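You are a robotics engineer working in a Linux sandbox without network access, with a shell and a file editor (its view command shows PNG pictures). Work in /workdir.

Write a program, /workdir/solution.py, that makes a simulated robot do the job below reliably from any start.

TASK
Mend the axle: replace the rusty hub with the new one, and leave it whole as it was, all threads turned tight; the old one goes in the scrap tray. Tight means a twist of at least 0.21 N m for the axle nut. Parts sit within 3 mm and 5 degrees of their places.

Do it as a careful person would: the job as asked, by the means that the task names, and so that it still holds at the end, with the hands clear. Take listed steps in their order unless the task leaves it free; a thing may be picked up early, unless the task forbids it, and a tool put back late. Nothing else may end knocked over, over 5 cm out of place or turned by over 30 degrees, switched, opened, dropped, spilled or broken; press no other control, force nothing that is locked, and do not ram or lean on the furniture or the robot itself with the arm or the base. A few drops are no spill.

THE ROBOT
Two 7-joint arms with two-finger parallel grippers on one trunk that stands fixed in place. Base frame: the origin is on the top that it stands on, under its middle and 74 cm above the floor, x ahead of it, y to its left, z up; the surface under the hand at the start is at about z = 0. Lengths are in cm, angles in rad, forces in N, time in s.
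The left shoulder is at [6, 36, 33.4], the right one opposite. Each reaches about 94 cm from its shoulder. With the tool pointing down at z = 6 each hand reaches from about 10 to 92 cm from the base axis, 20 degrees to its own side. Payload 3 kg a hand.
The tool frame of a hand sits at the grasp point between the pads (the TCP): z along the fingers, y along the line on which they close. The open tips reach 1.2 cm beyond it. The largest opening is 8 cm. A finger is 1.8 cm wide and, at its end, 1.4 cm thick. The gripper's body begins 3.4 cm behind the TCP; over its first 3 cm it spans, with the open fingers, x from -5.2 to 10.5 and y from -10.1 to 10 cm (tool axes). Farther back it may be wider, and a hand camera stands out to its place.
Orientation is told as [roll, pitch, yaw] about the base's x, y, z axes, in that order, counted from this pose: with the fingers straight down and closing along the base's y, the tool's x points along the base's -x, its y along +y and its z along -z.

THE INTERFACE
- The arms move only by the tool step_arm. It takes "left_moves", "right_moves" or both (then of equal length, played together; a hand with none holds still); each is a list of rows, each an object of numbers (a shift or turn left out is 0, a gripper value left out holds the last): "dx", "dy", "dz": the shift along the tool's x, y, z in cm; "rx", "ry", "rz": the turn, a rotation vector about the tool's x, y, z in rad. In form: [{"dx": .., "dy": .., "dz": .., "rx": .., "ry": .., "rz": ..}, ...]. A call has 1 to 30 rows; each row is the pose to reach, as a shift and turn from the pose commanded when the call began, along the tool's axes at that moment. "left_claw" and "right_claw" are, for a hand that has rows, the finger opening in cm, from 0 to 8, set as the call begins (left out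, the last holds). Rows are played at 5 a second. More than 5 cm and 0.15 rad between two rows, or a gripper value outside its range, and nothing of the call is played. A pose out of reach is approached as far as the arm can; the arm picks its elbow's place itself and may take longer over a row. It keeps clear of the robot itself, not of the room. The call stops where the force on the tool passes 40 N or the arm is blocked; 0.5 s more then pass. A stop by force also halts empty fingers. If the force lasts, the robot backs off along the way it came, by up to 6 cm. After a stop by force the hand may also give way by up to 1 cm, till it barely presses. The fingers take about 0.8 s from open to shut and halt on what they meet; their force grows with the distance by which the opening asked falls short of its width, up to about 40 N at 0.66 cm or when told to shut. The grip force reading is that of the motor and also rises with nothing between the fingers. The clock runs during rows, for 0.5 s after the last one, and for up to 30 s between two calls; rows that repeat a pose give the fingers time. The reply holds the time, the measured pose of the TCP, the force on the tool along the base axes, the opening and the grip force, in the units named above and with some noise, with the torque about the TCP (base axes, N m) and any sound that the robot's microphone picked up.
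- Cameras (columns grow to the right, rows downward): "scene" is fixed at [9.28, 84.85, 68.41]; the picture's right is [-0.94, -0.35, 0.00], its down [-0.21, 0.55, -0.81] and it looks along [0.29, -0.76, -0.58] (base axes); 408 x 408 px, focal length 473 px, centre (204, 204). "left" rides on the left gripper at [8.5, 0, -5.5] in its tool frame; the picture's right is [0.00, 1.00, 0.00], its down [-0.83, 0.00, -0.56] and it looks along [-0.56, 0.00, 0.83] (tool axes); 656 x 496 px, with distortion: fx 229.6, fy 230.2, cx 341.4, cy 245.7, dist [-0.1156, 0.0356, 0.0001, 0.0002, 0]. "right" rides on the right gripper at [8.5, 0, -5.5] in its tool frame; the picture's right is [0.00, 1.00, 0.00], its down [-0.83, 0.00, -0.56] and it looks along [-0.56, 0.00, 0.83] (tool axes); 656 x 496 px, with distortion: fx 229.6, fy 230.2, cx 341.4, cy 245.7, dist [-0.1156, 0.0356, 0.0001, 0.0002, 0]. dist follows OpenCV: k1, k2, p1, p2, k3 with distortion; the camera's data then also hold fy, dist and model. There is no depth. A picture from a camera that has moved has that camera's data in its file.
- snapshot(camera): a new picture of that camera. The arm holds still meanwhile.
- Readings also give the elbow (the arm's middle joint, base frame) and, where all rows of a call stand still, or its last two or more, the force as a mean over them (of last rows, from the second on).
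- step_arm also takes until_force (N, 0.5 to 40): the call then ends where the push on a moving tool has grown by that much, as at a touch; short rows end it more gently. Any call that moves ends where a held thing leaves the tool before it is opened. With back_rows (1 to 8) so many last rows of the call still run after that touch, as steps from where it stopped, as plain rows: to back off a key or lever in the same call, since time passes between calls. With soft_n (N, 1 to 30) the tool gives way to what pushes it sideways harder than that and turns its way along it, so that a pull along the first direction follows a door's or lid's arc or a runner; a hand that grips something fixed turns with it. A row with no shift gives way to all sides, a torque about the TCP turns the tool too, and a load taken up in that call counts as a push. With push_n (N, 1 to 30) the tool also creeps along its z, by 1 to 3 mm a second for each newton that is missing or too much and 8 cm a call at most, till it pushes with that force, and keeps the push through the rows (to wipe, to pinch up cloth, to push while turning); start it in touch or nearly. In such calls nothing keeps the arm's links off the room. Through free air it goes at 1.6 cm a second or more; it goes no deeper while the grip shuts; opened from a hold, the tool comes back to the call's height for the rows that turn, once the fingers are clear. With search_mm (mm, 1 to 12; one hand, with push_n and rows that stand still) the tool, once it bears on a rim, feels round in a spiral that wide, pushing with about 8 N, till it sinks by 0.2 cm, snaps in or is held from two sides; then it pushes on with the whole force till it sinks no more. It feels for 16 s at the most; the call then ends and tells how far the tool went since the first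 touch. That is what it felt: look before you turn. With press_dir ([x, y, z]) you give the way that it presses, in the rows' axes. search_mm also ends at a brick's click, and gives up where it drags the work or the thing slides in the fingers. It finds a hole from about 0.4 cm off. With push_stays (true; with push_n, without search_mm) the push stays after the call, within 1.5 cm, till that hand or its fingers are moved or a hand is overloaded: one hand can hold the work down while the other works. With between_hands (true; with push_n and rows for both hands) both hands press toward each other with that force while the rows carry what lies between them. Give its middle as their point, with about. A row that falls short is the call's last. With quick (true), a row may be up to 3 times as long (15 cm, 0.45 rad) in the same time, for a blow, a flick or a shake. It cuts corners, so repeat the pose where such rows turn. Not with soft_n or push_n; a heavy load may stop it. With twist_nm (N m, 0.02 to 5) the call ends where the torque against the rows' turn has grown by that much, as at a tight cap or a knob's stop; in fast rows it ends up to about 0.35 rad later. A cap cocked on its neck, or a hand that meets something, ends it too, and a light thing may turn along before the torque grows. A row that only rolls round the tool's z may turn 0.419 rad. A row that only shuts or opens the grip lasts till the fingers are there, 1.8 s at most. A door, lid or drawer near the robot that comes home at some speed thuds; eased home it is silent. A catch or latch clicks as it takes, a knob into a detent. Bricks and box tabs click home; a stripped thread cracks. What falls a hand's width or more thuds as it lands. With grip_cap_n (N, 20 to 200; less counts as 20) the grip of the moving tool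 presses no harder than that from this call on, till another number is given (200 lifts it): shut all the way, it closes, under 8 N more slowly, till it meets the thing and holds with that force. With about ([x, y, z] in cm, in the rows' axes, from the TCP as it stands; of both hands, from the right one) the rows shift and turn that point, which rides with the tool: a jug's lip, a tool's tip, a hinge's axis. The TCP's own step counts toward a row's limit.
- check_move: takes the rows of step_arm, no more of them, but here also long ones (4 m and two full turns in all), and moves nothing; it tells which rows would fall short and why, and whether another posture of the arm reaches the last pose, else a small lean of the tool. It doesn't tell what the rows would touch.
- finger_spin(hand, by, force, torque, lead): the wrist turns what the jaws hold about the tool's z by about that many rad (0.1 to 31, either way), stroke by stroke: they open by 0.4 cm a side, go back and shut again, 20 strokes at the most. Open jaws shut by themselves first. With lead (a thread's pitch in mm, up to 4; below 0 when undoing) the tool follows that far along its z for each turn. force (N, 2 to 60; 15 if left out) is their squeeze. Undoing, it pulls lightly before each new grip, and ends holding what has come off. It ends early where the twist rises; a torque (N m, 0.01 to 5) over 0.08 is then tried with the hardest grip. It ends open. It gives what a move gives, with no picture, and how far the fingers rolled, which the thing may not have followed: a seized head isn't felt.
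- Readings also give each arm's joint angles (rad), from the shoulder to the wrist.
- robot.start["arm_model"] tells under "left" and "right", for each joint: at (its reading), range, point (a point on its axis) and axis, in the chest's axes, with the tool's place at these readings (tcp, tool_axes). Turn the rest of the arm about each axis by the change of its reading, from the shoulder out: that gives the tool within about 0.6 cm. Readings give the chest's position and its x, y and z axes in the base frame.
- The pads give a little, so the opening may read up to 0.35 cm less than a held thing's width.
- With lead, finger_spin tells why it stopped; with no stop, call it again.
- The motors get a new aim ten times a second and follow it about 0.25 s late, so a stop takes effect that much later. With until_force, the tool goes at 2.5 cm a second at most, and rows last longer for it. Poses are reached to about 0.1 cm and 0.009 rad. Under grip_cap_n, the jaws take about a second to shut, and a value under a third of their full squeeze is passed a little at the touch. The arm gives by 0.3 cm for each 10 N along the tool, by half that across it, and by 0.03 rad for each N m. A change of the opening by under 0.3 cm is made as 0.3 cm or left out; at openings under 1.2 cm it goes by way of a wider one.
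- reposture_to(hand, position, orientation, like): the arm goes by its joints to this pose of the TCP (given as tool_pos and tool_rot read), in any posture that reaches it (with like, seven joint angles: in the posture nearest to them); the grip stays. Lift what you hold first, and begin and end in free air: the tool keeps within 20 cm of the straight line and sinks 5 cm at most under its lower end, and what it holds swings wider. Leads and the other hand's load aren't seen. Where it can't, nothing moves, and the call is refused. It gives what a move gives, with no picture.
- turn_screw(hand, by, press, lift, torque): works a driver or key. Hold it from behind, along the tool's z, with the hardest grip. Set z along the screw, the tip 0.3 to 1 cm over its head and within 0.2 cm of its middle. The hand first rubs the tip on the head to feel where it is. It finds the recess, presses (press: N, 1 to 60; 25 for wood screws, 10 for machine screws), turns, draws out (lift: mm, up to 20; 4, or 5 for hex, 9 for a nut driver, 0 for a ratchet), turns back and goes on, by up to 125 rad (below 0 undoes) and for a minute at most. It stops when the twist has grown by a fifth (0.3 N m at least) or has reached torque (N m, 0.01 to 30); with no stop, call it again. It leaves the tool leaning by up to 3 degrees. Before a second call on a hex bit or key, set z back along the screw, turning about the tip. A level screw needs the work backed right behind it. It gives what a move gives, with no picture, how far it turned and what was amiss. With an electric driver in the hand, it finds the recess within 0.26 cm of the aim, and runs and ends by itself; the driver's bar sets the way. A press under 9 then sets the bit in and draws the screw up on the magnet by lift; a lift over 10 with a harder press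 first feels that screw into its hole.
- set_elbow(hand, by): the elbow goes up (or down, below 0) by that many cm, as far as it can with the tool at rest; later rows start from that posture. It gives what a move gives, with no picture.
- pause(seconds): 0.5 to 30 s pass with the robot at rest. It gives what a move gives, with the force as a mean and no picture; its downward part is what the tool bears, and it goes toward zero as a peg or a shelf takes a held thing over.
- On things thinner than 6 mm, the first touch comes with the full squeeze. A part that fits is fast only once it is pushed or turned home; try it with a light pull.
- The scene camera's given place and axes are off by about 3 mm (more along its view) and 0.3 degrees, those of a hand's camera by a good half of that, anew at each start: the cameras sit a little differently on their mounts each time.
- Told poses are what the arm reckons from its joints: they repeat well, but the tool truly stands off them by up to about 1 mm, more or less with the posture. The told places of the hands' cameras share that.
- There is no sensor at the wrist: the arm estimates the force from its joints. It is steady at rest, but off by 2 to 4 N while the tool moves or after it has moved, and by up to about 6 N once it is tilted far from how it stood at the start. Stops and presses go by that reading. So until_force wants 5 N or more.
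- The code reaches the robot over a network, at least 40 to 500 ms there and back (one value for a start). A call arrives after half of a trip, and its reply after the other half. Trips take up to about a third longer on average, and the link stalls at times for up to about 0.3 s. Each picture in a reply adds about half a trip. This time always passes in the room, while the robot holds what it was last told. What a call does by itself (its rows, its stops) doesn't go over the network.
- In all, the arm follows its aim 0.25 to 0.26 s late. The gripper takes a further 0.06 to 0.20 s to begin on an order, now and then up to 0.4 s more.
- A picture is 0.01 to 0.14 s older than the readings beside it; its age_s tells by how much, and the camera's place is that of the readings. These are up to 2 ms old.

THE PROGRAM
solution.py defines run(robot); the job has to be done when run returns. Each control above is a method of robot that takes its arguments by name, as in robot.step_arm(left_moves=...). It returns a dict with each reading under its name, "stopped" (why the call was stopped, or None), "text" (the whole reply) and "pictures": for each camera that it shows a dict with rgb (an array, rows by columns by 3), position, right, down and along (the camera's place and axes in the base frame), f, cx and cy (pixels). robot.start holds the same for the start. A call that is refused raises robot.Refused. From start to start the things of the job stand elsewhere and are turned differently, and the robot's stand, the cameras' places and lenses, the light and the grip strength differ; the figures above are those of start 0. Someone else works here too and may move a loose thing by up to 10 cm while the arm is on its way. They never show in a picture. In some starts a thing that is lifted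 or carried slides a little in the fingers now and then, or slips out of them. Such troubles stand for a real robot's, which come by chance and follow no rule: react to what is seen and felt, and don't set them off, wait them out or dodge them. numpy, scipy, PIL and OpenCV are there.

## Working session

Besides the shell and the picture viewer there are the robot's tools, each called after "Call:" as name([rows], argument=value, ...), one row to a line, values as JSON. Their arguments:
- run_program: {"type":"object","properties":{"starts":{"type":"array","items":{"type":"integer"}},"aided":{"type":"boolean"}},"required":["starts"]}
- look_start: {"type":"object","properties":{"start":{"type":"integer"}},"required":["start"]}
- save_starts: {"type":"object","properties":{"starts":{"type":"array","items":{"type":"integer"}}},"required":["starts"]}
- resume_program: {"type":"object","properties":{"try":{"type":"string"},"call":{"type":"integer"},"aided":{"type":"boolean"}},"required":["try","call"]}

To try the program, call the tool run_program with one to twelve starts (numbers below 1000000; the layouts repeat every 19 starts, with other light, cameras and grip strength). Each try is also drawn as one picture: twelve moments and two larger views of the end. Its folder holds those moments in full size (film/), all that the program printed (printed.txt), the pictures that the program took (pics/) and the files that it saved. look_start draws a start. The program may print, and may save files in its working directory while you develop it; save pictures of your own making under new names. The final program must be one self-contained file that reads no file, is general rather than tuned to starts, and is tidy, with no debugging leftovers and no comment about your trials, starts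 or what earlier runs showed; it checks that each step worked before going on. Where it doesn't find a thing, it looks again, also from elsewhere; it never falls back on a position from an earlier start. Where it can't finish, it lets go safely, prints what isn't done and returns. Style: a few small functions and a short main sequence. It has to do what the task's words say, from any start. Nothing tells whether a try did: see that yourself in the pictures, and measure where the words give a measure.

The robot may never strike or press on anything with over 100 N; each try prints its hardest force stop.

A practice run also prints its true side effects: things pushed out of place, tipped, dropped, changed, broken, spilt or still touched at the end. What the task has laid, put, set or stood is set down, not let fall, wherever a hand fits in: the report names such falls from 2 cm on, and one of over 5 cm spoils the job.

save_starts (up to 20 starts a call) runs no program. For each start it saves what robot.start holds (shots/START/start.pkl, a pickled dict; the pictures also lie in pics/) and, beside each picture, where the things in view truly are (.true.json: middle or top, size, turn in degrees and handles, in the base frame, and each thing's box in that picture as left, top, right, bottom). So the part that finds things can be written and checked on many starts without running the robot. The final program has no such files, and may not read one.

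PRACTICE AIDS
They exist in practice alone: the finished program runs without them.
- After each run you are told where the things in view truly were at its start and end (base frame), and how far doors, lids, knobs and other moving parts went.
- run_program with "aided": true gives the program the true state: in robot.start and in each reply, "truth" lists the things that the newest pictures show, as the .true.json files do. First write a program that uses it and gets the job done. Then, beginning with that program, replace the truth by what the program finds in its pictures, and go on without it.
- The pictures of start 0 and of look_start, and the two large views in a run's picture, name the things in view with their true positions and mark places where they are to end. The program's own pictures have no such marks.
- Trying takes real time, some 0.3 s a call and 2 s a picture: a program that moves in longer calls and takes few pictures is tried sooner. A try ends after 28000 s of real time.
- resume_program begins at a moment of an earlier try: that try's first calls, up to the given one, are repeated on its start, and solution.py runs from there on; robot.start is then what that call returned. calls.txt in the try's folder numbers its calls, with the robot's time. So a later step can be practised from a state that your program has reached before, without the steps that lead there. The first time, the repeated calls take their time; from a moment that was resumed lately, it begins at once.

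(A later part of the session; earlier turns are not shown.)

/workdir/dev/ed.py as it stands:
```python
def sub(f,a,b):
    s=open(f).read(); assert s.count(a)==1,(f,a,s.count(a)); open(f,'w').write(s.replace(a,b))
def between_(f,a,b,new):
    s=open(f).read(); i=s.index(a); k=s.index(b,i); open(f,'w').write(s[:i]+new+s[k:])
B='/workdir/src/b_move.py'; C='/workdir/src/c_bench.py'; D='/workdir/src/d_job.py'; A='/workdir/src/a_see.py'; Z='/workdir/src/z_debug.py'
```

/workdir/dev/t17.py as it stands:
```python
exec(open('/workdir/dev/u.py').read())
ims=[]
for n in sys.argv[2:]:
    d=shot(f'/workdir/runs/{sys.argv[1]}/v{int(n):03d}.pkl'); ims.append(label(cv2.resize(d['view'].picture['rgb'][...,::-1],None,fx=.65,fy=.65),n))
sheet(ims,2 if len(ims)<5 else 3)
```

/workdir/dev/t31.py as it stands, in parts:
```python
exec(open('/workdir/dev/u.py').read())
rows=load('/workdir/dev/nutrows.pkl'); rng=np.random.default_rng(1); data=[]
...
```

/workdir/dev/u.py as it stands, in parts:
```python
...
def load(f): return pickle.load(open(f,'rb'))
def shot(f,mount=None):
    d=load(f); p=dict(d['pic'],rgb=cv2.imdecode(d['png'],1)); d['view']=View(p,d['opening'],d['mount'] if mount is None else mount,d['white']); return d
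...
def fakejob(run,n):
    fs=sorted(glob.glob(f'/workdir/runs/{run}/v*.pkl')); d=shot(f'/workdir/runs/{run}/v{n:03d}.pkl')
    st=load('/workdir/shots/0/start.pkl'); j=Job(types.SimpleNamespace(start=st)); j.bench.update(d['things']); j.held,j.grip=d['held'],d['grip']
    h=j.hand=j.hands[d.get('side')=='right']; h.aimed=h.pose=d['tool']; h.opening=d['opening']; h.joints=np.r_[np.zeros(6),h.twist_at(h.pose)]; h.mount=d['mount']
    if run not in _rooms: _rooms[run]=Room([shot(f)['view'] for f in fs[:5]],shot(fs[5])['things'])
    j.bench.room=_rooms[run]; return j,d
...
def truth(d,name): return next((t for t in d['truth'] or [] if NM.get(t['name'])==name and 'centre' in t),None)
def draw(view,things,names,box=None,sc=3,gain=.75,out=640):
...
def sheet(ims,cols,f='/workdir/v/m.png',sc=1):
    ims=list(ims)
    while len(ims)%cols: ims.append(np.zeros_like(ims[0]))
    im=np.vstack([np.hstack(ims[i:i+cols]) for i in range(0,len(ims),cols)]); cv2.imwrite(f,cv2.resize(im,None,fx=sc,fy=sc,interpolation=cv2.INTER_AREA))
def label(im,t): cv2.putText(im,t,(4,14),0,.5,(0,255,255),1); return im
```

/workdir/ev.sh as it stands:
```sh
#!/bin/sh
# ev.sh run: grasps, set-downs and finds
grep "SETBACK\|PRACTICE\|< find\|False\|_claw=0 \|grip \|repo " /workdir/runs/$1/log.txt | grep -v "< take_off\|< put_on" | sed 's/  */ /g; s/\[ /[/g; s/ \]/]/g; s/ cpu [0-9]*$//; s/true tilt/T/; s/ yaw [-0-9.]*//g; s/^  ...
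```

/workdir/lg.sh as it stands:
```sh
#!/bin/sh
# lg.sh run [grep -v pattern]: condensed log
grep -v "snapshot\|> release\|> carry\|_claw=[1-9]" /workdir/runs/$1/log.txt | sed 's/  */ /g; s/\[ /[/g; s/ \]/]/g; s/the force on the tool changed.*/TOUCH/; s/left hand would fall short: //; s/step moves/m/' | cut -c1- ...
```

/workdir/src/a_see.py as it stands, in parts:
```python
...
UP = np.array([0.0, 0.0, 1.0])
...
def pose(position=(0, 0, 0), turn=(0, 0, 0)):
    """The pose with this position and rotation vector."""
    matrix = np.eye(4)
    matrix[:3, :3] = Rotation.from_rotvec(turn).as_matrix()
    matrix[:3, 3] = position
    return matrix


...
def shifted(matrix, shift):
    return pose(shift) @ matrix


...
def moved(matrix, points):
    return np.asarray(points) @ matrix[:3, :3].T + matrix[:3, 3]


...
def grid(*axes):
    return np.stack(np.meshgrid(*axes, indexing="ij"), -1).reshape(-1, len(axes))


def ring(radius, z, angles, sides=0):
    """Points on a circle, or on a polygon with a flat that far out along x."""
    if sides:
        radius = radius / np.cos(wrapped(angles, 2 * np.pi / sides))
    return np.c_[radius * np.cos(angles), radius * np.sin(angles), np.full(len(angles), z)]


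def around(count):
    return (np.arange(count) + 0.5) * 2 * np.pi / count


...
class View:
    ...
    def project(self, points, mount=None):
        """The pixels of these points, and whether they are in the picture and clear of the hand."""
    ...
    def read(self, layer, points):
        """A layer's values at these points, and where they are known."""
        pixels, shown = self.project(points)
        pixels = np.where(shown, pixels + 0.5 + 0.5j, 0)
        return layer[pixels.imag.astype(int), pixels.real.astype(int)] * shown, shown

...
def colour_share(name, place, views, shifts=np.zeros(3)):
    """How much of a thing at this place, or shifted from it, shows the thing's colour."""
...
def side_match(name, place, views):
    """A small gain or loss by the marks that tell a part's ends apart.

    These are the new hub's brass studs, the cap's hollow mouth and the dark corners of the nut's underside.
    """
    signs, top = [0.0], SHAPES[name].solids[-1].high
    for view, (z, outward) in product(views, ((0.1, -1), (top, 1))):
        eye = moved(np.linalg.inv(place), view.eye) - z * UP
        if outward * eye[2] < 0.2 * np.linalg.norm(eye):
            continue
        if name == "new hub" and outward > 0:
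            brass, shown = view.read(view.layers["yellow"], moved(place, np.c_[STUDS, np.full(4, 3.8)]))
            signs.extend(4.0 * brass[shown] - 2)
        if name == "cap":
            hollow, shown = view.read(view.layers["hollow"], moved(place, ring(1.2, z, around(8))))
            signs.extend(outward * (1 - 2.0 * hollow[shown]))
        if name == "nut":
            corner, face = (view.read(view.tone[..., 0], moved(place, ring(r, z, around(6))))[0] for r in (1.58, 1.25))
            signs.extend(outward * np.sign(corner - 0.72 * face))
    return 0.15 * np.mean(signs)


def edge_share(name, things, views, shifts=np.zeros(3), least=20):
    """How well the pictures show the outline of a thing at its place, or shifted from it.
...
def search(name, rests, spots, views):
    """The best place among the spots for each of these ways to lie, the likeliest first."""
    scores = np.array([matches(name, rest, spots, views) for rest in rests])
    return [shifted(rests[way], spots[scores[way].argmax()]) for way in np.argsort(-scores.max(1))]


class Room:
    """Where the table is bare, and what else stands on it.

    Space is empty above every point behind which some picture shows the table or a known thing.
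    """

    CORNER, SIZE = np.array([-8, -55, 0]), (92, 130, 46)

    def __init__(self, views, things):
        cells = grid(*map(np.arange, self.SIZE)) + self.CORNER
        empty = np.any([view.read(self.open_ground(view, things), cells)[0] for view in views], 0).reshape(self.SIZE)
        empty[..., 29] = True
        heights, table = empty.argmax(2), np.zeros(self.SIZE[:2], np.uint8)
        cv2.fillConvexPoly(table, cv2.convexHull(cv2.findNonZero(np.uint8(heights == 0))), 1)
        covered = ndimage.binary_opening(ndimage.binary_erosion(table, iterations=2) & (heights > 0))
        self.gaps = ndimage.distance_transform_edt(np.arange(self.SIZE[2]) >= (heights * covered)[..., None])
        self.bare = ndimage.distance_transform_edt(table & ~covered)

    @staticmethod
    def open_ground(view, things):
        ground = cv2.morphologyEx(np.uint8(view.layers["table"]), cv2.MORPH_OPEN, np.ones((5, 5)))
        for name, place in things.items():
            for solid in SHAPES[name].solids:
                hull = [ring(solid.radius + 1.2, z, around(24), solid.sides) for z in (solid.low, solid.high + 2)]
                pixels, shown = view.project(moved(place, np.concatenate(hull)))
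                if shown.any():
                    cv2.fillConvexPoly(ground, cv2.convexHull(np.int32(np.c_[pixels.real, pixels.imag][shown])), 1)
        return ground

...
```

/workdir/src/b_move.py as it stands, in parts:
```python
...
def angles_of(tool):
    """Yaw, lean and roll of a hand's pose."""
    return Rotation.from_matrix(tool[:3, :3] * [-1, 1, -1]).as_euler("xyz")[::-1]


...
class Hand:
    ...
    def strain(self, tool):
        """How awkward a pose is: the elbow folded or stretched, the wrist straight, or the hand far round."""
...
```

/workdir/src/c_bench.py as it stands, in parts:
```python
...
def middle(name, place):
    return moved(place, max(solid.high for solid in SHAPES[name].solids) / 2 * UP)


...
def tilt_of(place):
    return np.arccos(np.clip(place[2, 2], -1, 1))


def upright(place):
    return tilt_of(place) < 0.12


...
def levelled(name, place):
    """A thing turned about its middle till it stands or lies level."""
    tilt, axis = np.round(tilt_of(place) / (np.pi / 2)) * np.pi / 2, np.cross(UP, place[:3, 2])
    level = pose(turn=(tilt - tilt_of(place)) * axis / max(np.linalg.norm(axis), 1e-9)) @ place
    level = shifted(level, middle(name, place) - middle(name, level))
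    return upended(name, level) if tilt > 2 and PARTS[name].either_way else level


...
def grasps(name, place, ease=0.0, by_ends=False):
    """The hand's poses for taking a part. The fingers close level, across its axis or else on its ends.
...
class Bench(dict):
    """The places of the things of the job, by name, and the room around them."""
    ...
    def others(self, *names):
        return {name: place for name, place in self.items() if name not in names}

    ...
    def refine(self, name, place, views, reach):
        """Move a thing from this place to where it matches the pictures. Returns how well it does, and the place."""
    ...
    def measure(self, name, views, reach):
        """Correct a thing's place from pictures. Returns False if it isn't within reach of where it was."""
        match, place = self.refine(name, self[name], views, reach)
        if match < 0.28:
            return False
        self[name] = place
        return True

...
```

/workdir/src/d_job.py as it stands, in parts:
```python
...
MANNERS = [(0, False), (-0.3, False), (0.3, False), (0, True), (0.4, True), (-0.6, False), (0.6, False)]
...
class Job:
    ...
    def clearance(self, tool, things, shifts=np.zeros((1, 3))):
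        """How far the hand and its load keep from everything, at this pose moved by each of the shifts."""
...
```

```bash
cd /workdir && ./ev.sh 035_start0 | awk '$1>290' | head -60; echo; ./ev.sh 035_start8 | head -24
```

```text
303 GRASP [46.95 -18.24 1.61] [0. -0.4 0.59] op 3.36 
309 grip nut True e=0.92 at [46.54 -18. 2.73] tilt 16 ERR [0.04 -0. 0.03] T 16
326 < find nut [45.86 -18.23 0.63] tilt 0 ERR [0.06 -0.03 -0.07] T 0
333 GRASP [45.92 -18.21 1.41] [0. 0. -0.92] op 2.93 
336 PRACTICE DROP nut [46.51 -17.97 8.49]
415 < find nut [60.42 -6.54 1.51] tilt 90 ERR [0.12 -0.04 0.01] T 90
443 GRASPR [60.28 -6.71 1.64] [0. 0.01 0.67] op 1.35 
447 grip nut False e=0.00 at [46.54 -17.97 3.13] tilt 90 ERR [-0.06 -0.07 0.13] T 90
464 GRASP [46.68 -17.77 1.72] [0.01 -0.4 -0.98] op 3.36 
469 grip nut True e=0.84 at [46.54 -17.99 2.51] tilt 16 ERR [0.04 0.01 0.01] T 164
487 < find nut [46.13 -18.17 0.68] tilt 180 ERR [-0.37 -0.17 -1.82] T 164
496 GRASP [46.13 -18.18 1.78] [-0. 0.9 -2.39] op 2.94 
500 grip nut True e=0.80 at [46.54 -17.91 3.5] tilt 106 ERR [0.24 0.19 0.] T 106
515 GRASP [46.44 -17.41 1.82] [0. 0.9 -2.56] op 3.38 
519 grip nut True e=0.87 at [46.56 -18.06 2.62] tilt 15 ERR [0.26 0.04 0.02] T 16
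536 < find nut [46.76 -17.91 0.63] tilt 0 ERR [0.06 -0.01 -0.07] T 0
543 GRASP [46.72 -17.91 1.38] [0. -0. -1.07] op 2.94 
546 PRACTICE DROP nut [46.42 -17.83 9.93]
561 < find nut [46.78 -10.48 1.52] tilt 90 ERR [0.08 0.02 0.02] T 90
568 GRASP [46.76 -10.42 1.5] [-0. 0.2 -1.45] op 3.42 
573 grip nut True e=0.83 at [46.51 -18.05 3.15] tilt 50 ERR [0.01 -0.05 -0.05] T 50
586 measure nut False m=0.20 at [45.86 -18.45 1.46] tilt 90 ERR [-0.14 -0.25 0.76] T 0
586 SETBACK it is no longer there
596 measure nut False m=0.03 at [45.71 -18.65 1.6] tilt 90 ERR [-0.29 -0.45 0.9] T 0
596 SETBACK it is no longer there
601 repo [59.94 23.96 42.96] [0. -0. 0.] op 7.41 q [0.1 -0. 0.1 1.9 0. 1.3 0.2] 
616 < find nut [46.1 -18.25 0.63] tilt 0 ERR [0.1 -0.05 -0.07] T 0
623 GRASP [46.09 -18.24 1.33] [0. 0. -1.01] op 2.94 
626 PRACTICE DROP nut [46.37 -17.81 8.14]
642 < find nut [51.39 -14.31 0.63] tilt 0 ERR [-0.01 -0.01 -0.07] T 0

35 GRASP [34.91 14.09 14.14] [0. -0. -0.87] op 4.6 
40 grip cap True e=0.77 at [51.52 5.92 3.57] tilt 1 ERR [-0.08 0.12 -0.13] T 0
52 GRASP [51.5 5.94 2.67] [-0.01 0. -0.97] op 4.6 
55 PRACTICE DROP cap [51.5 5.97 8.59]
70 < find cap [48.73 -2.6 2.33] tilt 180 ERR [-0.07 0.1 0.13] T 180
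79 GRASP [48.91 -2.63 2.88] [0.01 0.89 -0.39] op 4.64 
84 grip cap True e=0.62 at [51.56 6. 4.18] tilt 104 ERR [-0.14 0.3 0.08] T 106
93 measure cap False m=0.21 at [51.14 7.23 2.34] tilt 90 ERR [-0.06 0.23 -0.06] T 90
93 SETBACK it is no longer there
96 measure cap False m=0.23 at [51.14 7.23 2.34] tilt 90 ERR [-0.06 0.23 -0.06] T 90
108 < find cap [51.15 7.21 2.38] tilt 90 ERR [-0.05 0.21 -0.02] T 90
112 measure cap False m=0.23 at [51.15 7.21 2.38] tilt 90 ERR [-0.05 0.21 -0.02] T 90
112 SETBACK it is no longer there
117 repo [60. 24.01 42.98] [0. -0. 0.] op 8.0 q [0. -0. 0.2 1.9 0. 1.3 0.2] 
129 < find cap [51.13 7.17 2.34] tilt 90 ERR [-0.07 0.17 -0.06] T 90
139 GRASP [51.17 7.08 2.35] [-0.01 -0.4 1.77] op 4.56 
144 grip cap True e=0.54 at [51.47 5.97 3.76] tilt 15 ERR [0.07 -0.13 -0.54] T 15
161 < find cap [51.45 5.31 2.13] tilt 0 ERR [-0.05 0.11 -0.07] T 0
169 GRASP [51.38 5.33 2.77] [0. 0. -1.18] op 4.72 
172 PRACTICE DROP cap [51.57 5.95 10.62]
188 < find cap [51.74 -3.69 2.36] tilt 180 ERR [-0.06 0.11 0.16] T 180
197 GRASP [51.82 -3.72 2.53] [-0.01 0.9 -1.19] op 4.56 
201 grip cap True e=0.56 at [51.49 6.04 4.46] tilt 105 ERR [-0.01 0.04 -0.04] T 106
210 measure cap False m=0.19 at [50.64 7.02 2.28] tilt 90 ERR [-0.06 0.02 -0.12] T 90
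```

```bash
cd /workdir && cat > dev/t33.py <<'E'
exec(open('/workdir/dev/u.py').read())
import re
ims=[]
for run in sorted(glob.glob('/workdir/runs/035_*')):
    for l in open(run+'/log.txt'):
        m=re.search(r'^ *(\d+) .*measure cap (\w+) m=([-\d.]+) .* tilt 90 ERR \[(.*)\] true tilt (89|90|91)',l)
        if m and np.linalg.norm(np.array(m[4].split(),float))<0.6:
            d=shot(f'{run}/v{int(m[1]):03d}.pkl'); v=d['view']; b=Bench(d['things']); s,p=b.refine('cap',b['cap'],[v],0.5); th=b|{'cap':p}
            print(run[-8:],m[1],m[2],m[3],f"edge {edge_share('cap',th,[v]):.2f} col {colour_share('cap',p,[v]):.2f}",middle('cap',p)-truth(d,'cap')['centre'])
            if float(m[3])<0.4: ims.append(label(draw(v,th,['cap'],sc=3,out=300),f'{run[-7:]} {m[1]} {m[3]}'))
sheet(ims[:12],4)
E
python3 dev/t33.py
```

```text
5_start0 118 True 0.41 edge 0.41 col 1.00 [-0.15 -0.13 -0.24]
5_start0 121 True 0.61 edge 0.61 col 0.83 [-0.15 -0.11 -0.08]
5_start0 189 True 0.61 edge 0.26 col 0.75 [-0.09 -0.71 -0.08]
5_start0 195 True 0.40 edge 0.39 col 1.00 [ 0.06  0.18 -0.1 ]
5_start0 198 True 0.58 edge 0.58 col 0.83 [ 0.07  0.17 -0.04]
5_start1 92 True 0.50 edge 0.21 col 0.88 [-0.52  0.14 -0.09]
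5_start1 98 True 0.47 edge 0.47 col 1.00 [ 0.17  0.03 -0.09]
5_start1 101 True 0.69 edge 0.69 col 0.62 [ 0.19  0.01 -0.01]
5_start1 199 True 0.49 edge 0.50 col 1.00 [ 0.25 -0.1  -0.19]
5_start1 203 True 0.57 edge 0.57 col 0.83 [ 0.23 -0.03 -0.03]
_start10 90 True 0.59 edge 0.28 col 0.75 [-0.71 -0.34 -0.14]
_start10 94 True 0.30 edge 0.30 col 1.00 [ 0.36  0.35 -0.06]
_start10 97 True 0.53 edge 0.53 col 1.00 [ 0.33  0.34 -0.03]
_start10 162 True 0.62 edge 0.27 col 0.75 [-0.73 -0.32 -0.14]
_start10 166 True 0.31 edge 0.31 col 1.00 [ 0.32  0.32 -0.08]
_start10 169 True 0.53 edge 0.53 col 1.00 [ 0.33  0.31 -0.04]
_start11 88 True 0.31 edge 0.30 col 0.75 [-0.04 -0.03 -0.02]
_start11 90 False 0.26 edge 0.26 col 1.00 [ 0.47  0.13 -0.25]
_start11 93 True 0.31 edge 0.31 col 0.75 [-0.01 -0.05 -0.06]
_start11 102 True 0.31 edge 0.31 col 0.75 [ 0.03 -0.04 -0.07]
_start11 104 False 0.25 edge 0.24 col 1.00 [ 0.44  0.08 -0.17]
_start11 139 True 0.37 edge 0.37 col 0.75 [0.17 0.09 0.15]
_start11 142 False 0.24 edge 0.25 col 1.00 [0.67 0.1  0.21]
_start11 179 True 0.35 edge 0.34 col 0.75 [-0.13  0.   -0.08]
_start11 182 True 0.31 edge 0.31 col 1.00 [-0.07  0.16 -0.07]
_start11 204 True 0.30 edge 0.29 col 1.00 [-0.05  0.07  0.15]
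_start11 207 True 0.38 edge 0.38 col 1.00 [-0.05  0.07  0.08]
_start11 276 True 0.63 edge 0.19 col 0.75 [-0.01 -0.67  0.1 ]
_start11 280 True 0.35 edge 0.35 col 1.00 [0.39 0.14 0.03]
_start11 283 True 0.54 edge 0.54 col 1.00 [0.35 0.11 0.06]
5_start2 77 True 0.44 edge 0.44 col 1.00 [-0.11  0.06 -0.01]
5_start2 79 True 0.59 edge 0.59 col 0.83 [-0.05  0.03 -0.02]
5_start2 168 True 0.59 edge 0.28 col 0.75 [ 0.24 -0.77 -0.06]
5_start2 174 True 0.35 edge 0.34 col 1.00 [ 0.07  0.1  -0.04]
5_start2 177 True 0.68 edge 0.68 col 0.83 [0.07 0.11 0.03]
5_start4 297 False 0.28 edge 0.32 col 1.00 [0.41 0.17 0.11]
5_start4 300 True 0.35 edge 0.35 col 1.00 [0.42 0.21 0.07]
5_start4 305 True 0.31 edge 0.31 col 1.00 [0.44 0.2  0.09]
5_start4 307 True 0.52 edge 0.52 col 1.00 [0.4  0.18 0.08]
5_start5 91 True 0.50 edge 0.21 col 0.75 [ 0.93 -0.57 -0.09]
5_start5 97 True 0.47 edge 0.47 col 1.00 [-0.1   0.03  0.  ]
5_start5 100 True 0.59 edge 0.59 col 0.83 [-0.07  0.04  0.03]
5_start5 174 True 0.62 edge 0.23 col 0.88 [ 0.13 -0.65 -0.  ]
5_start5 180 True 0.38 edge 0.40 col 1.00 [-0.1  -0.07 -0.04]
5_start5 183 True 0.57 edge 0.56 col 1.00 [-0.09 -0.06 -0.07]
5_start6 155 True 0.29 edge 0.29 col 0.50 [0.47 0.28 0.15]
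5_start6 158 True 0.52 edge 0.51 col 0.71 [-0.03 -0.2   0.02]
5_start6 217 True 0.29 edge 0.29 col 1.00 [ 0.1  -0.07  0.17]
5_start6 220 True 0.39 edge 0.38 col 1.00 [ 0.09 -0.05  0.15]
5_start6 287 True 0.60 edge 0.29 col 0.75 [ 0.22 -0.67  0.05]
5_start6 291 True 0.30 edge 0.29 col 1.00 [ 0.09 -0.07  0.13]
5_start6 294 True 0.33 edge 0.33 col 1.00 [ 0.07 -0.09  0.12]
5_start8 89 True 0.59 edge 0.38 col 0.88 [ 0.06 -0.4  -0.07]
5_start8 93 False 0.21 edge 0.21 col 0.88 [ 0.53  0.61 -0.  ]
5_start8 96 False 0.23 edge 0.23 col 0.88 [ 0.4   0.56 -0.07]
5_start8 112 False 0.23 edge 0.23 col 1.00 [-0.04  0.49  0.01]
5_start8 134 True 0.39 edge 0.39 col 1.00 [-0.03  0.15 -0.13]
5_start8 137 True 0.76 edge 0.76 col 0.83 [-0.03  0.16 -0.06]
5_start8 206 True 0.62 edge 0.28 col 0.75 [ 0.44 -0.46 -0.19]
5_start8 210 False 0.19 edge 0.19 col 1.00 [-0.14  0.15 -0.05]
5_start8 213 False 0.19 edge 0.19 col 1.00 [-0.04  0.21  0.06]
5_start8 229 False 0.23 edge 0.23 col 1.00 [-0.23  0.11 -0.1 ]
5_start8 251 True 0.41 edge 0.40 col 1.00 [-0.06  0.26 -0.16]
5_start8 254 True 0.76 edge 0.76 col 0.83 [-0.04  0.26 -0.05]
```

View /workdir/v/m.png

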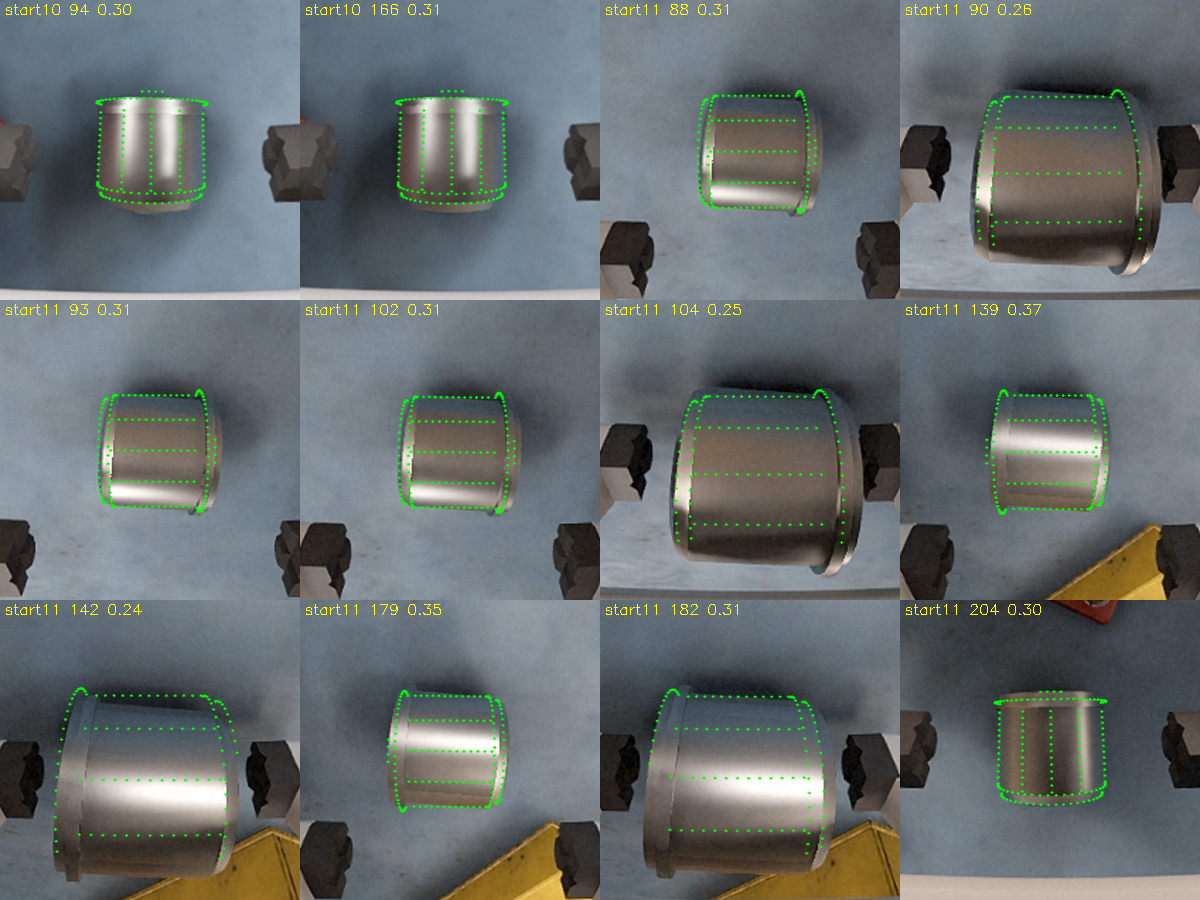

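```bash
cd /workdir && ./lg.sh 035_start4 220 | awk '$1>=106 && $1<=112'; python3 - <<'E'
exec(open('/workdir/dev/u.py').read())
j,d=fakejob('035_start4',111) if 0 else fakejob('035_start4',int(sorted(f[-7:-4] for f in glob.glob('/workdir/runs/035_start4/v11*.pkl'))[0]))
j.hand.opening=7.5
for m in MANNERS[:2]:
    print(m,[f"{angles_of(t)[0]:.1f}:{j.clearance(t,j.bench.others('cap'))[0]:.1f}/{j.hand.strain(t):.1f}" for t in grasps('cap',j.bench['cap'],*m)])
E
echo; ./lg.sh 035_start6 200 | awk '$1>=396 && $1<=418'; echo;  ./lg.sh 035_start5 200 | awk '$1>=254 && $1<=264'; echo; ./lg.sh 035_start1 200 | grep "refines\|< find nut" | tail -7
```

```text
106 156.7 refines [45.5 -13.5 0.] 0.66/0 0.62/180 0.22/90 0.23/90 0.20/90 0.61/8 0.57/13 0.63/8 => 0.77 [45.47 -13.37 2.22] 3
106 156.7 < find cap None at [45.47 -13.37 2.22] yaw -0 tilt 180 ERR [0.07 -0.07 0.02] true tilt 180 yaw 124.0 cpu 26
106 156.7 < take_off cap False at [45.47 -13.37 2.22] yaw -0 tilt 180 ERR [0.07 -0.07 0.02] true tilt 180 yaw 124.0 cpu 26
106 156.7 > take_off cap 
106 156.7 > take cap at [45.47 -13.37 2.22] yaw -0 tilt 180 ERR [0.07 -0.07 0.02] true tilt 180 yaw 124.0
109 163.8 m=7 [45.49 -13.36 7.52] [0. 0.6 -0.39] F [0. 2. 1.] op 7.46 
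110 163.8 measure cap True m=0.85 at [45.47 -13.3 2.] yaw -0 tilt 180 ERR [0.07 -0. -0.2] true tilt 180 yaw 124.0
111 165.3 m=2 [45.49 -13.22 7.36] [0. 0.59 -0.39] F [-1. 1. 1.] op 7.46 
112 168.3 m=12 force=8 [45.44 -13.22 2.42] [0. 0.59 -0.39] F [-0. 2. 2.] op 7.46 
(0, False) ['-1.6:-1.5/2.8', '-1.2:-1.9/3.4', '-0.8:-1.0/3.4', '-0.4:-2.2/2.9', '-0.0:-4.0/2.0', '0.4:-4.4/0.8', '0.8:-4.4/1.9', '1.2:-1.9/4.6', '1.6:-5.0/8.1', '2.0:-5.1/7.7', '2.4:-6.6/6.4', '2.7:-4.1/5.3', '3.1:-2.4/3.7', '-2.7:-1.5/1.7', '-2.4:-1.7/1.1', '-2.0:-1.6/1.6']
(-0.3, False) ['-1.6:-0.1/1.1', '-1.2:-0.2/1.5', '-0.8:1.0/1.4', '-0.4:2.4/1.1', '-0.0:1.4/0.5', '0.4:0.3/0.8', '0.8:0.5/1.9', '1.2:1.7/4.0', '1.6:-2.2/7.0', '2.0:-4.2/6.3', '2.4:-3.7/5.0', '2.7:-2.2/4.1', '3.1:-0.2/2.8', '-2.7:0.2/1.4', '-2.4:0.1/1.1', '-2.0:-0.2/0.8']

398 828.2 m=24 [49.59 -16.42 6.34] [-0.01 -0.41 0.75] F [3. -2. 2.] op 5.83 q [1.8 1.2 -1. 1.6 0.7 0.9 1.4] 
399 829.5 m=3 [49.61 -16.43 6.34] [0. -0.4 0.98] F [1. -0. 1.] op 5.83 
400 831.1 set_ by=20 [49.62 -16.47 6.38] [0. -0.41 0.98] F [2. -0. 2.] op 5.83 q [1.3 0.9 -0.5 1.5 -0. 1. 2.] 
401 831.1 measure nut True m=0.73 at [49.54 -16.67 1.73] yaw -34 tilt 90 ERR [0.04 -0.17 0.23] true tilt 90 yaw 147.0
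402 832.5 m=2 [49.49 -16.73 6.45] [-0.01 -0.4 0.99] F [2. -1. 3.] op 5.83 
403 835.6 m=12 force=8 [49.49 -16.64 1.88] [-0.01 -0.4 0.99] F [2. -1. 3.] op 5.83 
404 835.6 measure nut True m=0.89 at [49.54 -16.6 1.71] yaw -34 tilt 90 ERR [0.04 -0.1 0.21] true tilt 90 yaw 147.0
405 837.2 m=1 _claw=0 [49.49 -16.65 1.89] [-0.01 -0.4 0.99] F [2. -1. 4.] op 3.35 
406 838.2 m=2 [49.42 -16.73 3.34] [-0.01 -0.4 0.99] F [1. 0. 2.] op 3.35 
406 838.2 > set_down nut 
407 838.2 check: NO row 5, 6 (row 5: the arm would meet the robot's body; short by 0.1 cm and 2.059 rad; another posture o
408 838.2 check: NO row 5, 6, 7 (row 5: the arm would meet the robot's body; short by 0.1 cm and 2.426 rad; another postur
409 838.2 check: NO row 4, 5 (row 4: the arm is stretched; short by 0.2 cm and 0.75 rad; no clear posture reaches the last
410 838.2 check: NO row 5, 6, 7 (row 5: the arm would meet the robot's body; short by 0.1 cm and 2.025 rad; another postur
411 838.2 check: NO row 5, 6, 7 (row 5: the arm would meet the robot's body; short by 0.0 cm and 1.972 rad; another postur
412 838.2 check: NO row 5, 6, 7, 8 (row 5: the arm would meet the robot's body; short by 0.0 cm and 2.251 rad; another pos
414 845.4 m=24 [43.87 18.77 27.47] [0. 0.22 1.17] F [4. -2. 2.] op 3.35 q [1. -0.4 -0.7 2.6 -0. 0.9 1.6] 
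415 850.8 m=24 [38.2 54.24 12.11] [0.01 0.82 1.35] F [2. -0. 4.] op 3.35 q [1.2 -0.8 -1.9 2.4 -0.2 1.2 0.9] 
416 852.6 m=5 [37.49 58.63 2.55] [0.01 0.9 1.38] F [2. -1. 3.] op 3.35 
417 854.3 set_ by=20 [37.56 58.62 2.65] [0.01 0.9 1.38] F [1. -1. 2.] op 3.35 q [2. -0.6 -2.8 2.2 0.3 1.2 0.4] 
418 854.3 grip nut True e=0.96 change [0.03 0.04 0.05 0.01 0.01 0.] at [37.5 58.43 2.54] yaw -101 tilt 15 ERR [-0. 0.13 0.04] true tilt 16 yaw 140.0

254 575.5 measure nut True m=0.85 at [58.02 33.01 0.71] yaw -18 tilt 0 ERR [-0.08 -0.09 0.01] true tilt 0 yaw -78.0
255 576.9 m=1 _claw=0 [58.03 33.03 1.45] [0.01 0. 0.21] F [-1. -3. 0.] op 2.92 
256 577.9 m=2 [58.08 32.99 2.98] [0.01 0. 0.21] F [1. -2. -2.] op 2.92 
257 580.5 m=8 [58.01 33.03 6.54] [0. 0. -0.51] F [-1. -2. -0.] op 2.92 
258 583.3 m=11 [58.02 32.92 6.56] [-0.01 1.15 -0.52] F [-3. -0. -2.] op 2.92 
258 583.3 PRACTICE DROP nut [58.02 32.92 6.56]
260 586.7 m=7 [57.99 33.02 10.6] [0. 0.5 -0.52] F [-1. -2. -1.] op 7.04 
260 586.7 > find nut 
263 589.8 m=7 [60.48 32.88 26.09] [-0. 0.6 -0.06] F [-2. -2. -1.] op 8.01 

281 642.4 < find nut None at [50.42 0.16 0.62] yaw 50 tilt 0 ERR [0.02 -0.04 -0.08] true tilt 0 yaw -71.0 cpu 54
307 682.4 refines [53.5 7.5 0.] 0.79/0 0.79/0 0.79/0 0.79/0 0.79/0 0.79/0 0.79/10 0.79/0 => 0.81 [53.36 7.49 0.71] 3
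307 682.4 < find nut None at [53.36 7.49 0.71] yaw -127 tilt 0 ERR [0.06 0.09 0.01] true tilt 180 yaw -5.0 cpu 60
335 727.7 refines [45.5 5.5 0.] 0.87/0 0.87/0 0.87/0 0.87/0 0.87/0 0.87/0 0.87/0 0.86/0 => 1.02 [45.68 5.51 0.66] 3
335 727.7 < find nut None at [45.68 5.51 0.66] yaw 44 tilt 0 ERR [0.08 0.01 -0.04] true tilt 0 yaw 43.0 cpu 66
362 773.6 refines [52.5 -3. 0.] 0.82/0 0.82/0 0.82/0 0.81/0 0.82/0 0.82/0 0.77/7 0.81/0 => 0.85 [52.67 -3.06 0.71] 3
362 773.6 < find nut None at [52.67 -3.06 0.71] yaw 25 tilt 0 ERR [7.07 -8.56 0.01] true tilt 0 yaw 43.0 cpu 71
```

```bash
cd /workdir && ls runs/035_start6/film; python3 dev/t17.py 035_start6 4 $(ls runs/035_start6/v4[1-5]*.pkl | sed 's/.*v\([0-9]*\).pkl/\1/' | head -3)
```

```text
00_0s.png
01_46s.png
02_71s.png
03_112s.png
04_164s.png
05_233s.png
06_294s.png
07_408s.png
08_599s.png
09_851s.png
10_948s.png
11_1107s.png
```

View /workdir/runs/035_start6/film.png

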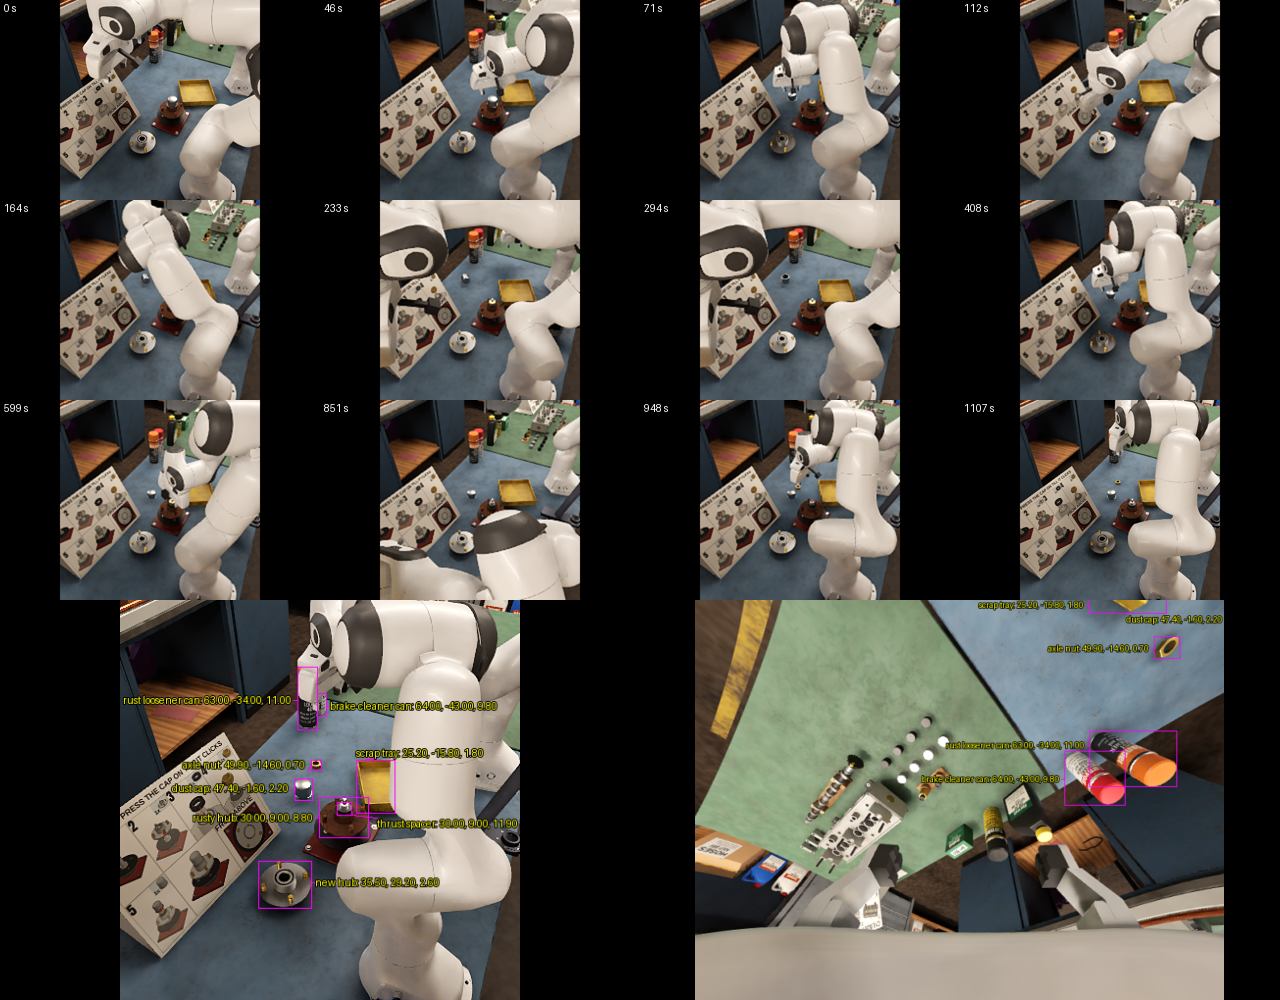

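View /workdir/v/m.png

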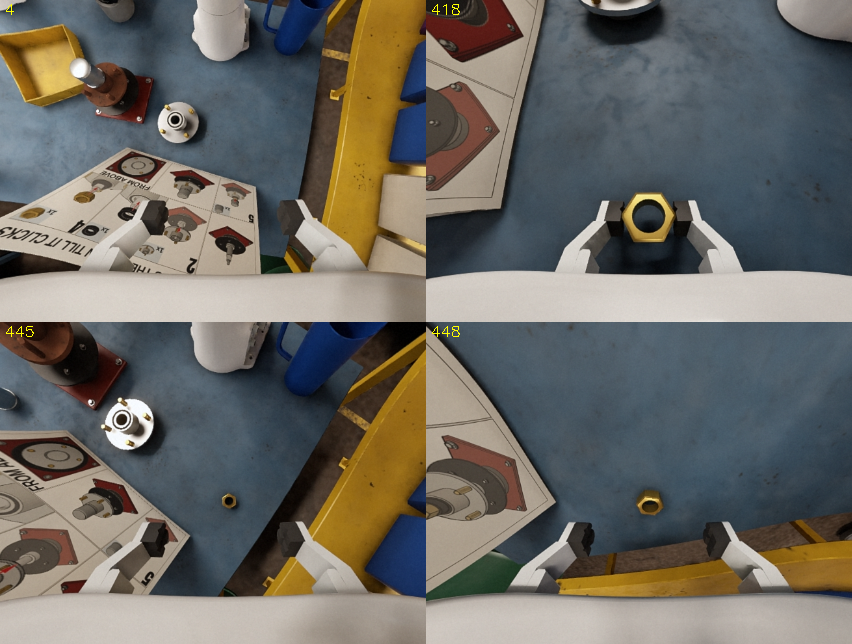

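```bash
cd /workdir && cat > dev/t34.py <<'E'
exec(open('/workdir/dev/u.py').read())
import re
ims=[]; show=sys.argv[2:]
for run in sorted(glob.glob(f'/workdir/runs/{sys.argv[1]}*')):
    fs=sorted(glob.glob(run+'/v*.pkl'))
    for l in open(run+'/log.txt'):
        m=re.search(r'^ *(\d+) .*< find nut None at \[(.*?)\] yaw \S+ tilt (\d+) ERR \[(.*)\] true tilt (\d+)',l)
        if not m: continue
        i=fs.index(f'{run}/v{int(m[1]):03d}.pkl'); ds=[shot(f) for f in fs[i-2:i+1]]; vs=[d['view'] for d in ds]
        if i+1>=len(fs) or 'nut' not in load(fs[i+1])['things']:
            b=Bench(ds[-1]['things']); p=b.refine('nut',shifted(pose(),np.array(m[2].split(),float)-middle('nut',pose())),vs,.25)[1]
        else: p=load(fs[i+1])['things']['nut']
        if np.linalg.norm(middle('nut',p)-np.array(m[2].split(),float))>0.3:
            b=Bench(ds[-1]['things']); p=b.refine('nut',shifted(pose(),np.array(m[2].split(),float)-middle('nut',pose())),vs,.25)[1]
        t=truth(ds[-1],'nut') or truth(ds[-2],'nut') or {}; o=[]
        for v in vs:
            for z,outward in ((0.1,-1),(1.3,1)):
                eye=moved(np.linalg.inv(p),v.eye)-z*UP
                if outward*eye[2]<0.2*np.linalg.norm(eye): continue
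                c,f=(v.read(v.tone[...,0],moved(p,ring(r,z,around(6))))[0] for r in (1.58,1.25)); o.append(f"{outward:+d}:{np.median(c/(f+1e-6)):.2f}")
        print(run[-7:],m[1],'est',m[3],'true',t.get('tilt'),f"side {side_match('nut',p,vs):.2f}",*o)
        if f"{run.split('start')[1]}:{m[1]}" in show:
            for v in vs:
                c=v.project(middle('nut',p)[None])[0][0]; ims.append(label(draw(v,{},[],box=(int(c.real)-35,int(c.imag)-35,70),out=200),f'{run[-7:]} {m[1]}'))
if ims: sheet(ims,6)
E
python3 dev/t34.py 035 1:307 1:362 0:415 0:561 11:501 8:381
```

```text
_start0 273 est 180 true 180 side 0.05 -1:0.62 -1:0.59 -1:0.58
_start0 326 est 0 true 0 side 0.13 +1:0.99 +1:0.83 +1:0.87
_start0 415 est 90 true 90 side 0.02 +1:0.00 +1:0.70
_start0 487 est 180 true None side 0.03 -1:0.64 -1:0.72 -1:0.53
_start0 536 est 0 true 0 side 0.13 +1:0.99 +1:0.84 +1:0.89
_start0 561 est 90 true 90 side 0.13 +1:1.07
_start0 616 est 0 true 0 side 0.14 +1:0.97 +1:0.89 +1:0.87
_start0 642 est 0 true 0 side 0.14 +1:0.95 +1:0.87 +1:0.86
_start1 281 est 0 true 0 side 0.14 +1:0.92 +1:0.91 +1:0.97
_start1 307 est 0 true 180 side 0.02 +1:0.81 +1:0.72 +1:0.71
_start1 335 est 0 true 0 side 0.14 +1:1.02 +1:0.86 +1:1.04
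_start1 362 est 0 true None side 0.00 +1:0.71 +1:0.71 +1:0.70
start10 240 est 180 true None side -0.08 +1:0.59 +1:0.62 +1:0.62
start11 426 est 90 true None side 0.00 -1:0.00
start11 475 est 0 true 0 side 0.14 +1:0.97 +1:0.88 +1:0.91
_start2 254 est 0 true 0 side 0.13 +1:0.95 +1:0.80 +1:1.03
_start2 279 est 0 true 0 side 0.13 +1:1.03 +1:0.80 +1:1.01
_start5 274 est 0 true 0 side 0.11 +1:0.86 +1:0.93 +1:0.85
_start5 300 est 0 true 0 side 0.13 +1:0.89 +1:0.99 +1:0.86
_start6 375 est 180 true 180 side 0.02 -1:0.60 -1:0.65 -1:0.64
_start6 454 est 0 true 0 side 0.14 +1:0.85 +1:1.05 +1:0.80
_start6 483 est 180 true 180 side 0.03 -1:0.61 -1:0.55 -1:0.62
_start6 532 est 0 true 0 side 0.14 +1:0.99 +1:0.87 +1:0.88
_start6 561 est 0 true 0 side 0.14 +1:1.01 +1:0.85 +1:0.95
_start6 588 est 0 true 0 side 0.14 +1:0.97 +1:0.90 +1:0.90
_start8 333 est 0 true 0 side 0.14 +1:0.93 +1:0.89 +1:0.96
_start8 359 est 90 true 90 side 0.14 +1:1.07 +1:1.07
_start8 389 est 0 true 0 side 0.14 +1:0.98 +1:0.93 +1:0.90
_start8 415 est 180 true None side 0.05 -1:0.58 -1:0.53 -1:0.49
_start8 466 est 0 true 0 side 0.13 +1:0.94 +1:0.92 +1:0.85
_start8 492 est 0 true 0 side 0.14 +1:0.92 +1:0.90 +1:0.86
```

View /workdir/v/m.png

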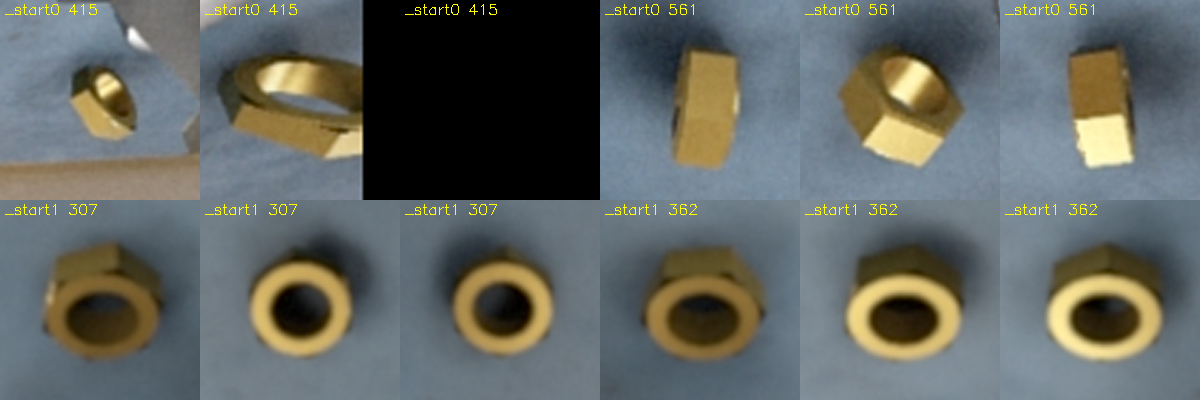

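```bash
cd /workdir && cat > /tmp/e.py <<'E'
exec(open('/workdir/dev/ed.py').read())
sub(A,'product(views, ((0.1, -1), (top, 1)))','product(views, ((0, -1), (top, 1)))')
sub(A,'signs.extend(outward * np.sign(corner - 0.72 * face))','signs.extend(outward * np.clip(6 * (corner - 0.8 * face) / (face + 1e-6), -1, 1))')
between_(A,'class Room:','    @staticmethod','''class Room:
    """Where the table is bare, and what else stands on it.

    Space is empty above every point behind which some picture shows the table or a known thing.
    The unseen space beside the table counts as taken.
    """

    CORNER, SIZE = np.array([-8, -55, 0]), (92, 140, 54)

    def __init__(self, views, things):
        cells = grid(*map(np.arange, self.SIZE)) + self.CORNER
        empty = np.any([view.read(self.open_ground(view, things), cells)[0] for view in views], 0).reshape(self.SIZE)
        empty[..., 29] = True
        heights, table = empty.argmax(2), np.zeros(self.SIZE[:2], np.uint8)
        cv2.fillConvexPoly(table, cv2.convexHull(cv2.findNonZero(np.uint8(heights == 0))), 1)
        covered = ndimage.binary_opening(ndimage.binary_erosion(table, iterations=2) & (heights > 0))
        heights = np.where(ndimage.distance_transform_edt(1 - table) > 7, 36, heights * covered)
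        self.gaps = ndimage.distance_transform_edt(np.arange(self.SIZE[2]) >= heights[..., None])
        self.bare = ndimage.distance_transform_edt(table & ~covered)

''')
sub(C,'if match < 0.28:','if match < (0.28 if upright(place) else 0.17):')
sub(C,'''    """A thing turned about its middle till it stands or lies level."""
    tilt, axis = np.round(tilt_of(place) / (np.pi / 2)) * np.pi / 2, np.cross(UP, place[:3, 2])
''','''    """A thing turned about its middle till it stands or lies level, the way it would tip."""
    tilt, axis = np.pi / 2 * np.digitize(tilt_of(place), (1.2, 1.95)), np.cross(UP, place[:3, 2])
''')
E
python3 /tmp/e.py; python3 dev/t34.py 035 | cut -c1-50 | paste - - -; cat dev/t23.py; python3 dev/t23.py
```

```text
_start0 273 est 180 true 180 side 0.10 -1:0.62 -1:	_start0 326 est 0 true 0 side 0.08 +1:0.99 +1:0.83	_start0 415 est 90 true 90 side -0.00 +1:0.00 +1:0
_start0 487 est 180 true None side 0.07 -1:0.64 -1	_start0 536 est 0 true 0 side 0.08 +1:0.99 +1:0.84	_start0 561 est 90 true 90 side 0.10 +1:1.07
_start0 616 est 0 true 0 side 0.09 +1:0.97 +1:0.89	_start0 642 est 0 true 0 side 0.09 +1:0.95 +1:0.87	_start1 281 est 0 true 0 side 0.09 +1:0.92 +1:0.91
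_start1 307 est 0 true 180 side -0.05 +1:0.81 +1:0	_start1 335 est 0 true 0 side 0.11 +1:1.02 +1:0.86	_start1 362 est 0 true None side -0.07 +1:0.71 +1:
start10 240 est 180 true None side -0.11 +1:0.59 +	start11 426 est 90 true None side 0.00 -1:0.00	start11 475 est 0 true 0 side 0.09 +1:0.97 +1:0.88
_start2 254 est 0 true 0 side 0.09 +1:0.95 +1:0.80	_start2 279 est 0 true 0 side 0.09 +1:1.03 +1:0.80	_start5 274 est 0 true 0 side 0.06 +1:0.86 +1:0.93
_start5 300 est 0 true 0 side 0.08 +1:0.89 +1:0.99	_start6 375 est 180 true 180 side 0.08 -1:0.60 -1:	_start6 454 est 0 true 0 side 0.07 +1:0.85 +1:1.05
_start6 483 est 180 true 180 side 0.08 -1:0.61 -1:	_start6 532 est 0 true 0 side 0.09 +1:0.99 +1:0.87	_start6 561 est 0 true 0 side 0.09 +1:1.01 +1:0.85
_start6 588 est 0 true 0 side 0.10 +1:0.97 +1:0.90	_start8 333 est 0 true 0 side 0.09 +1:0.93 +1:0.89	_start8 359 est 90 true 90 side 0.13 +1:1.07 +1:1.
_start8 389 est 0 true 0 side 0.10 +1:0.98 +1:0.93	_start8 415 est 180 true None side 0.08 -1:0.58 -1	_start8 466 est 0 true 0 side 0.09 +1:0.94 +1:0.92
_start8 492 est 0 true 0 side 0.08 +1:0.92 +1:0.90		
exec(open('/workdir/dev/u.py').read())
ims=[]
for r in (79,91,93,94,81,82):
    run=f'033_start{r}'; fs=sorted(glob.glob(f'/workdir/runs/{run}/v*.pkl')); j,d=fakejob(run,int(fs[10][-7:-4])); b=j.bench; h=j.hand
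    R=b.room; H=(R.gaps==0).sum(2); im=np.zeros(H.shape+(3,),np.uint8); im[R.bare>0]=(120,80,40); im[H>0]=np.c_[0*H[H>0],H[H>0]*8,255+0*H[H>0]]
    cells=grid(np.arange(92),np.arange(130),[0.2])+R.CORNER
    for z in (0.2,2): im[(distance_to(b,cells+[0,0,z-.2])<0.3).reshape(92,130)]=(200,200,200)
    sp=h.span(cells).reshape(92,130); im[(abs(sp-39)<.5)|(abs(sp-67)<.5)]=(0,120,0)
    for n in ('cap','nut','spacer'):
        s=next(b.free_spots(n,[h,h])); b[n]=pose(s); p=(s-R.CORNER).astype(int); cv2.circle(im,(int(p[1]),int(p[0])),2,(255,0,255),-1)
    ims.append(label(cv2.resize(im[::-1,::-1],None,fx=3.2,fy=3.2,interpolation=0),str(r)))
sheet(ims,3)Traceback (most recent call last):
  File "/workdir/dev/t23.py", line 7, in <module>
    for z in (0.2,2): im[(distance_to(b,cells+[0,0,z-.2])<0.3).reshape(92,130)]=(200,200,200)
                      ~~^^^^^^^^^^^^^^^^^^^^^^^^^^^^^^^^^^^^^^^^^^^^^^^^^^^^^^^
IndexError: boolean index did not match indexed array along axis 1; size of axis is 140 but size of corresponding boolean axis is 130
```

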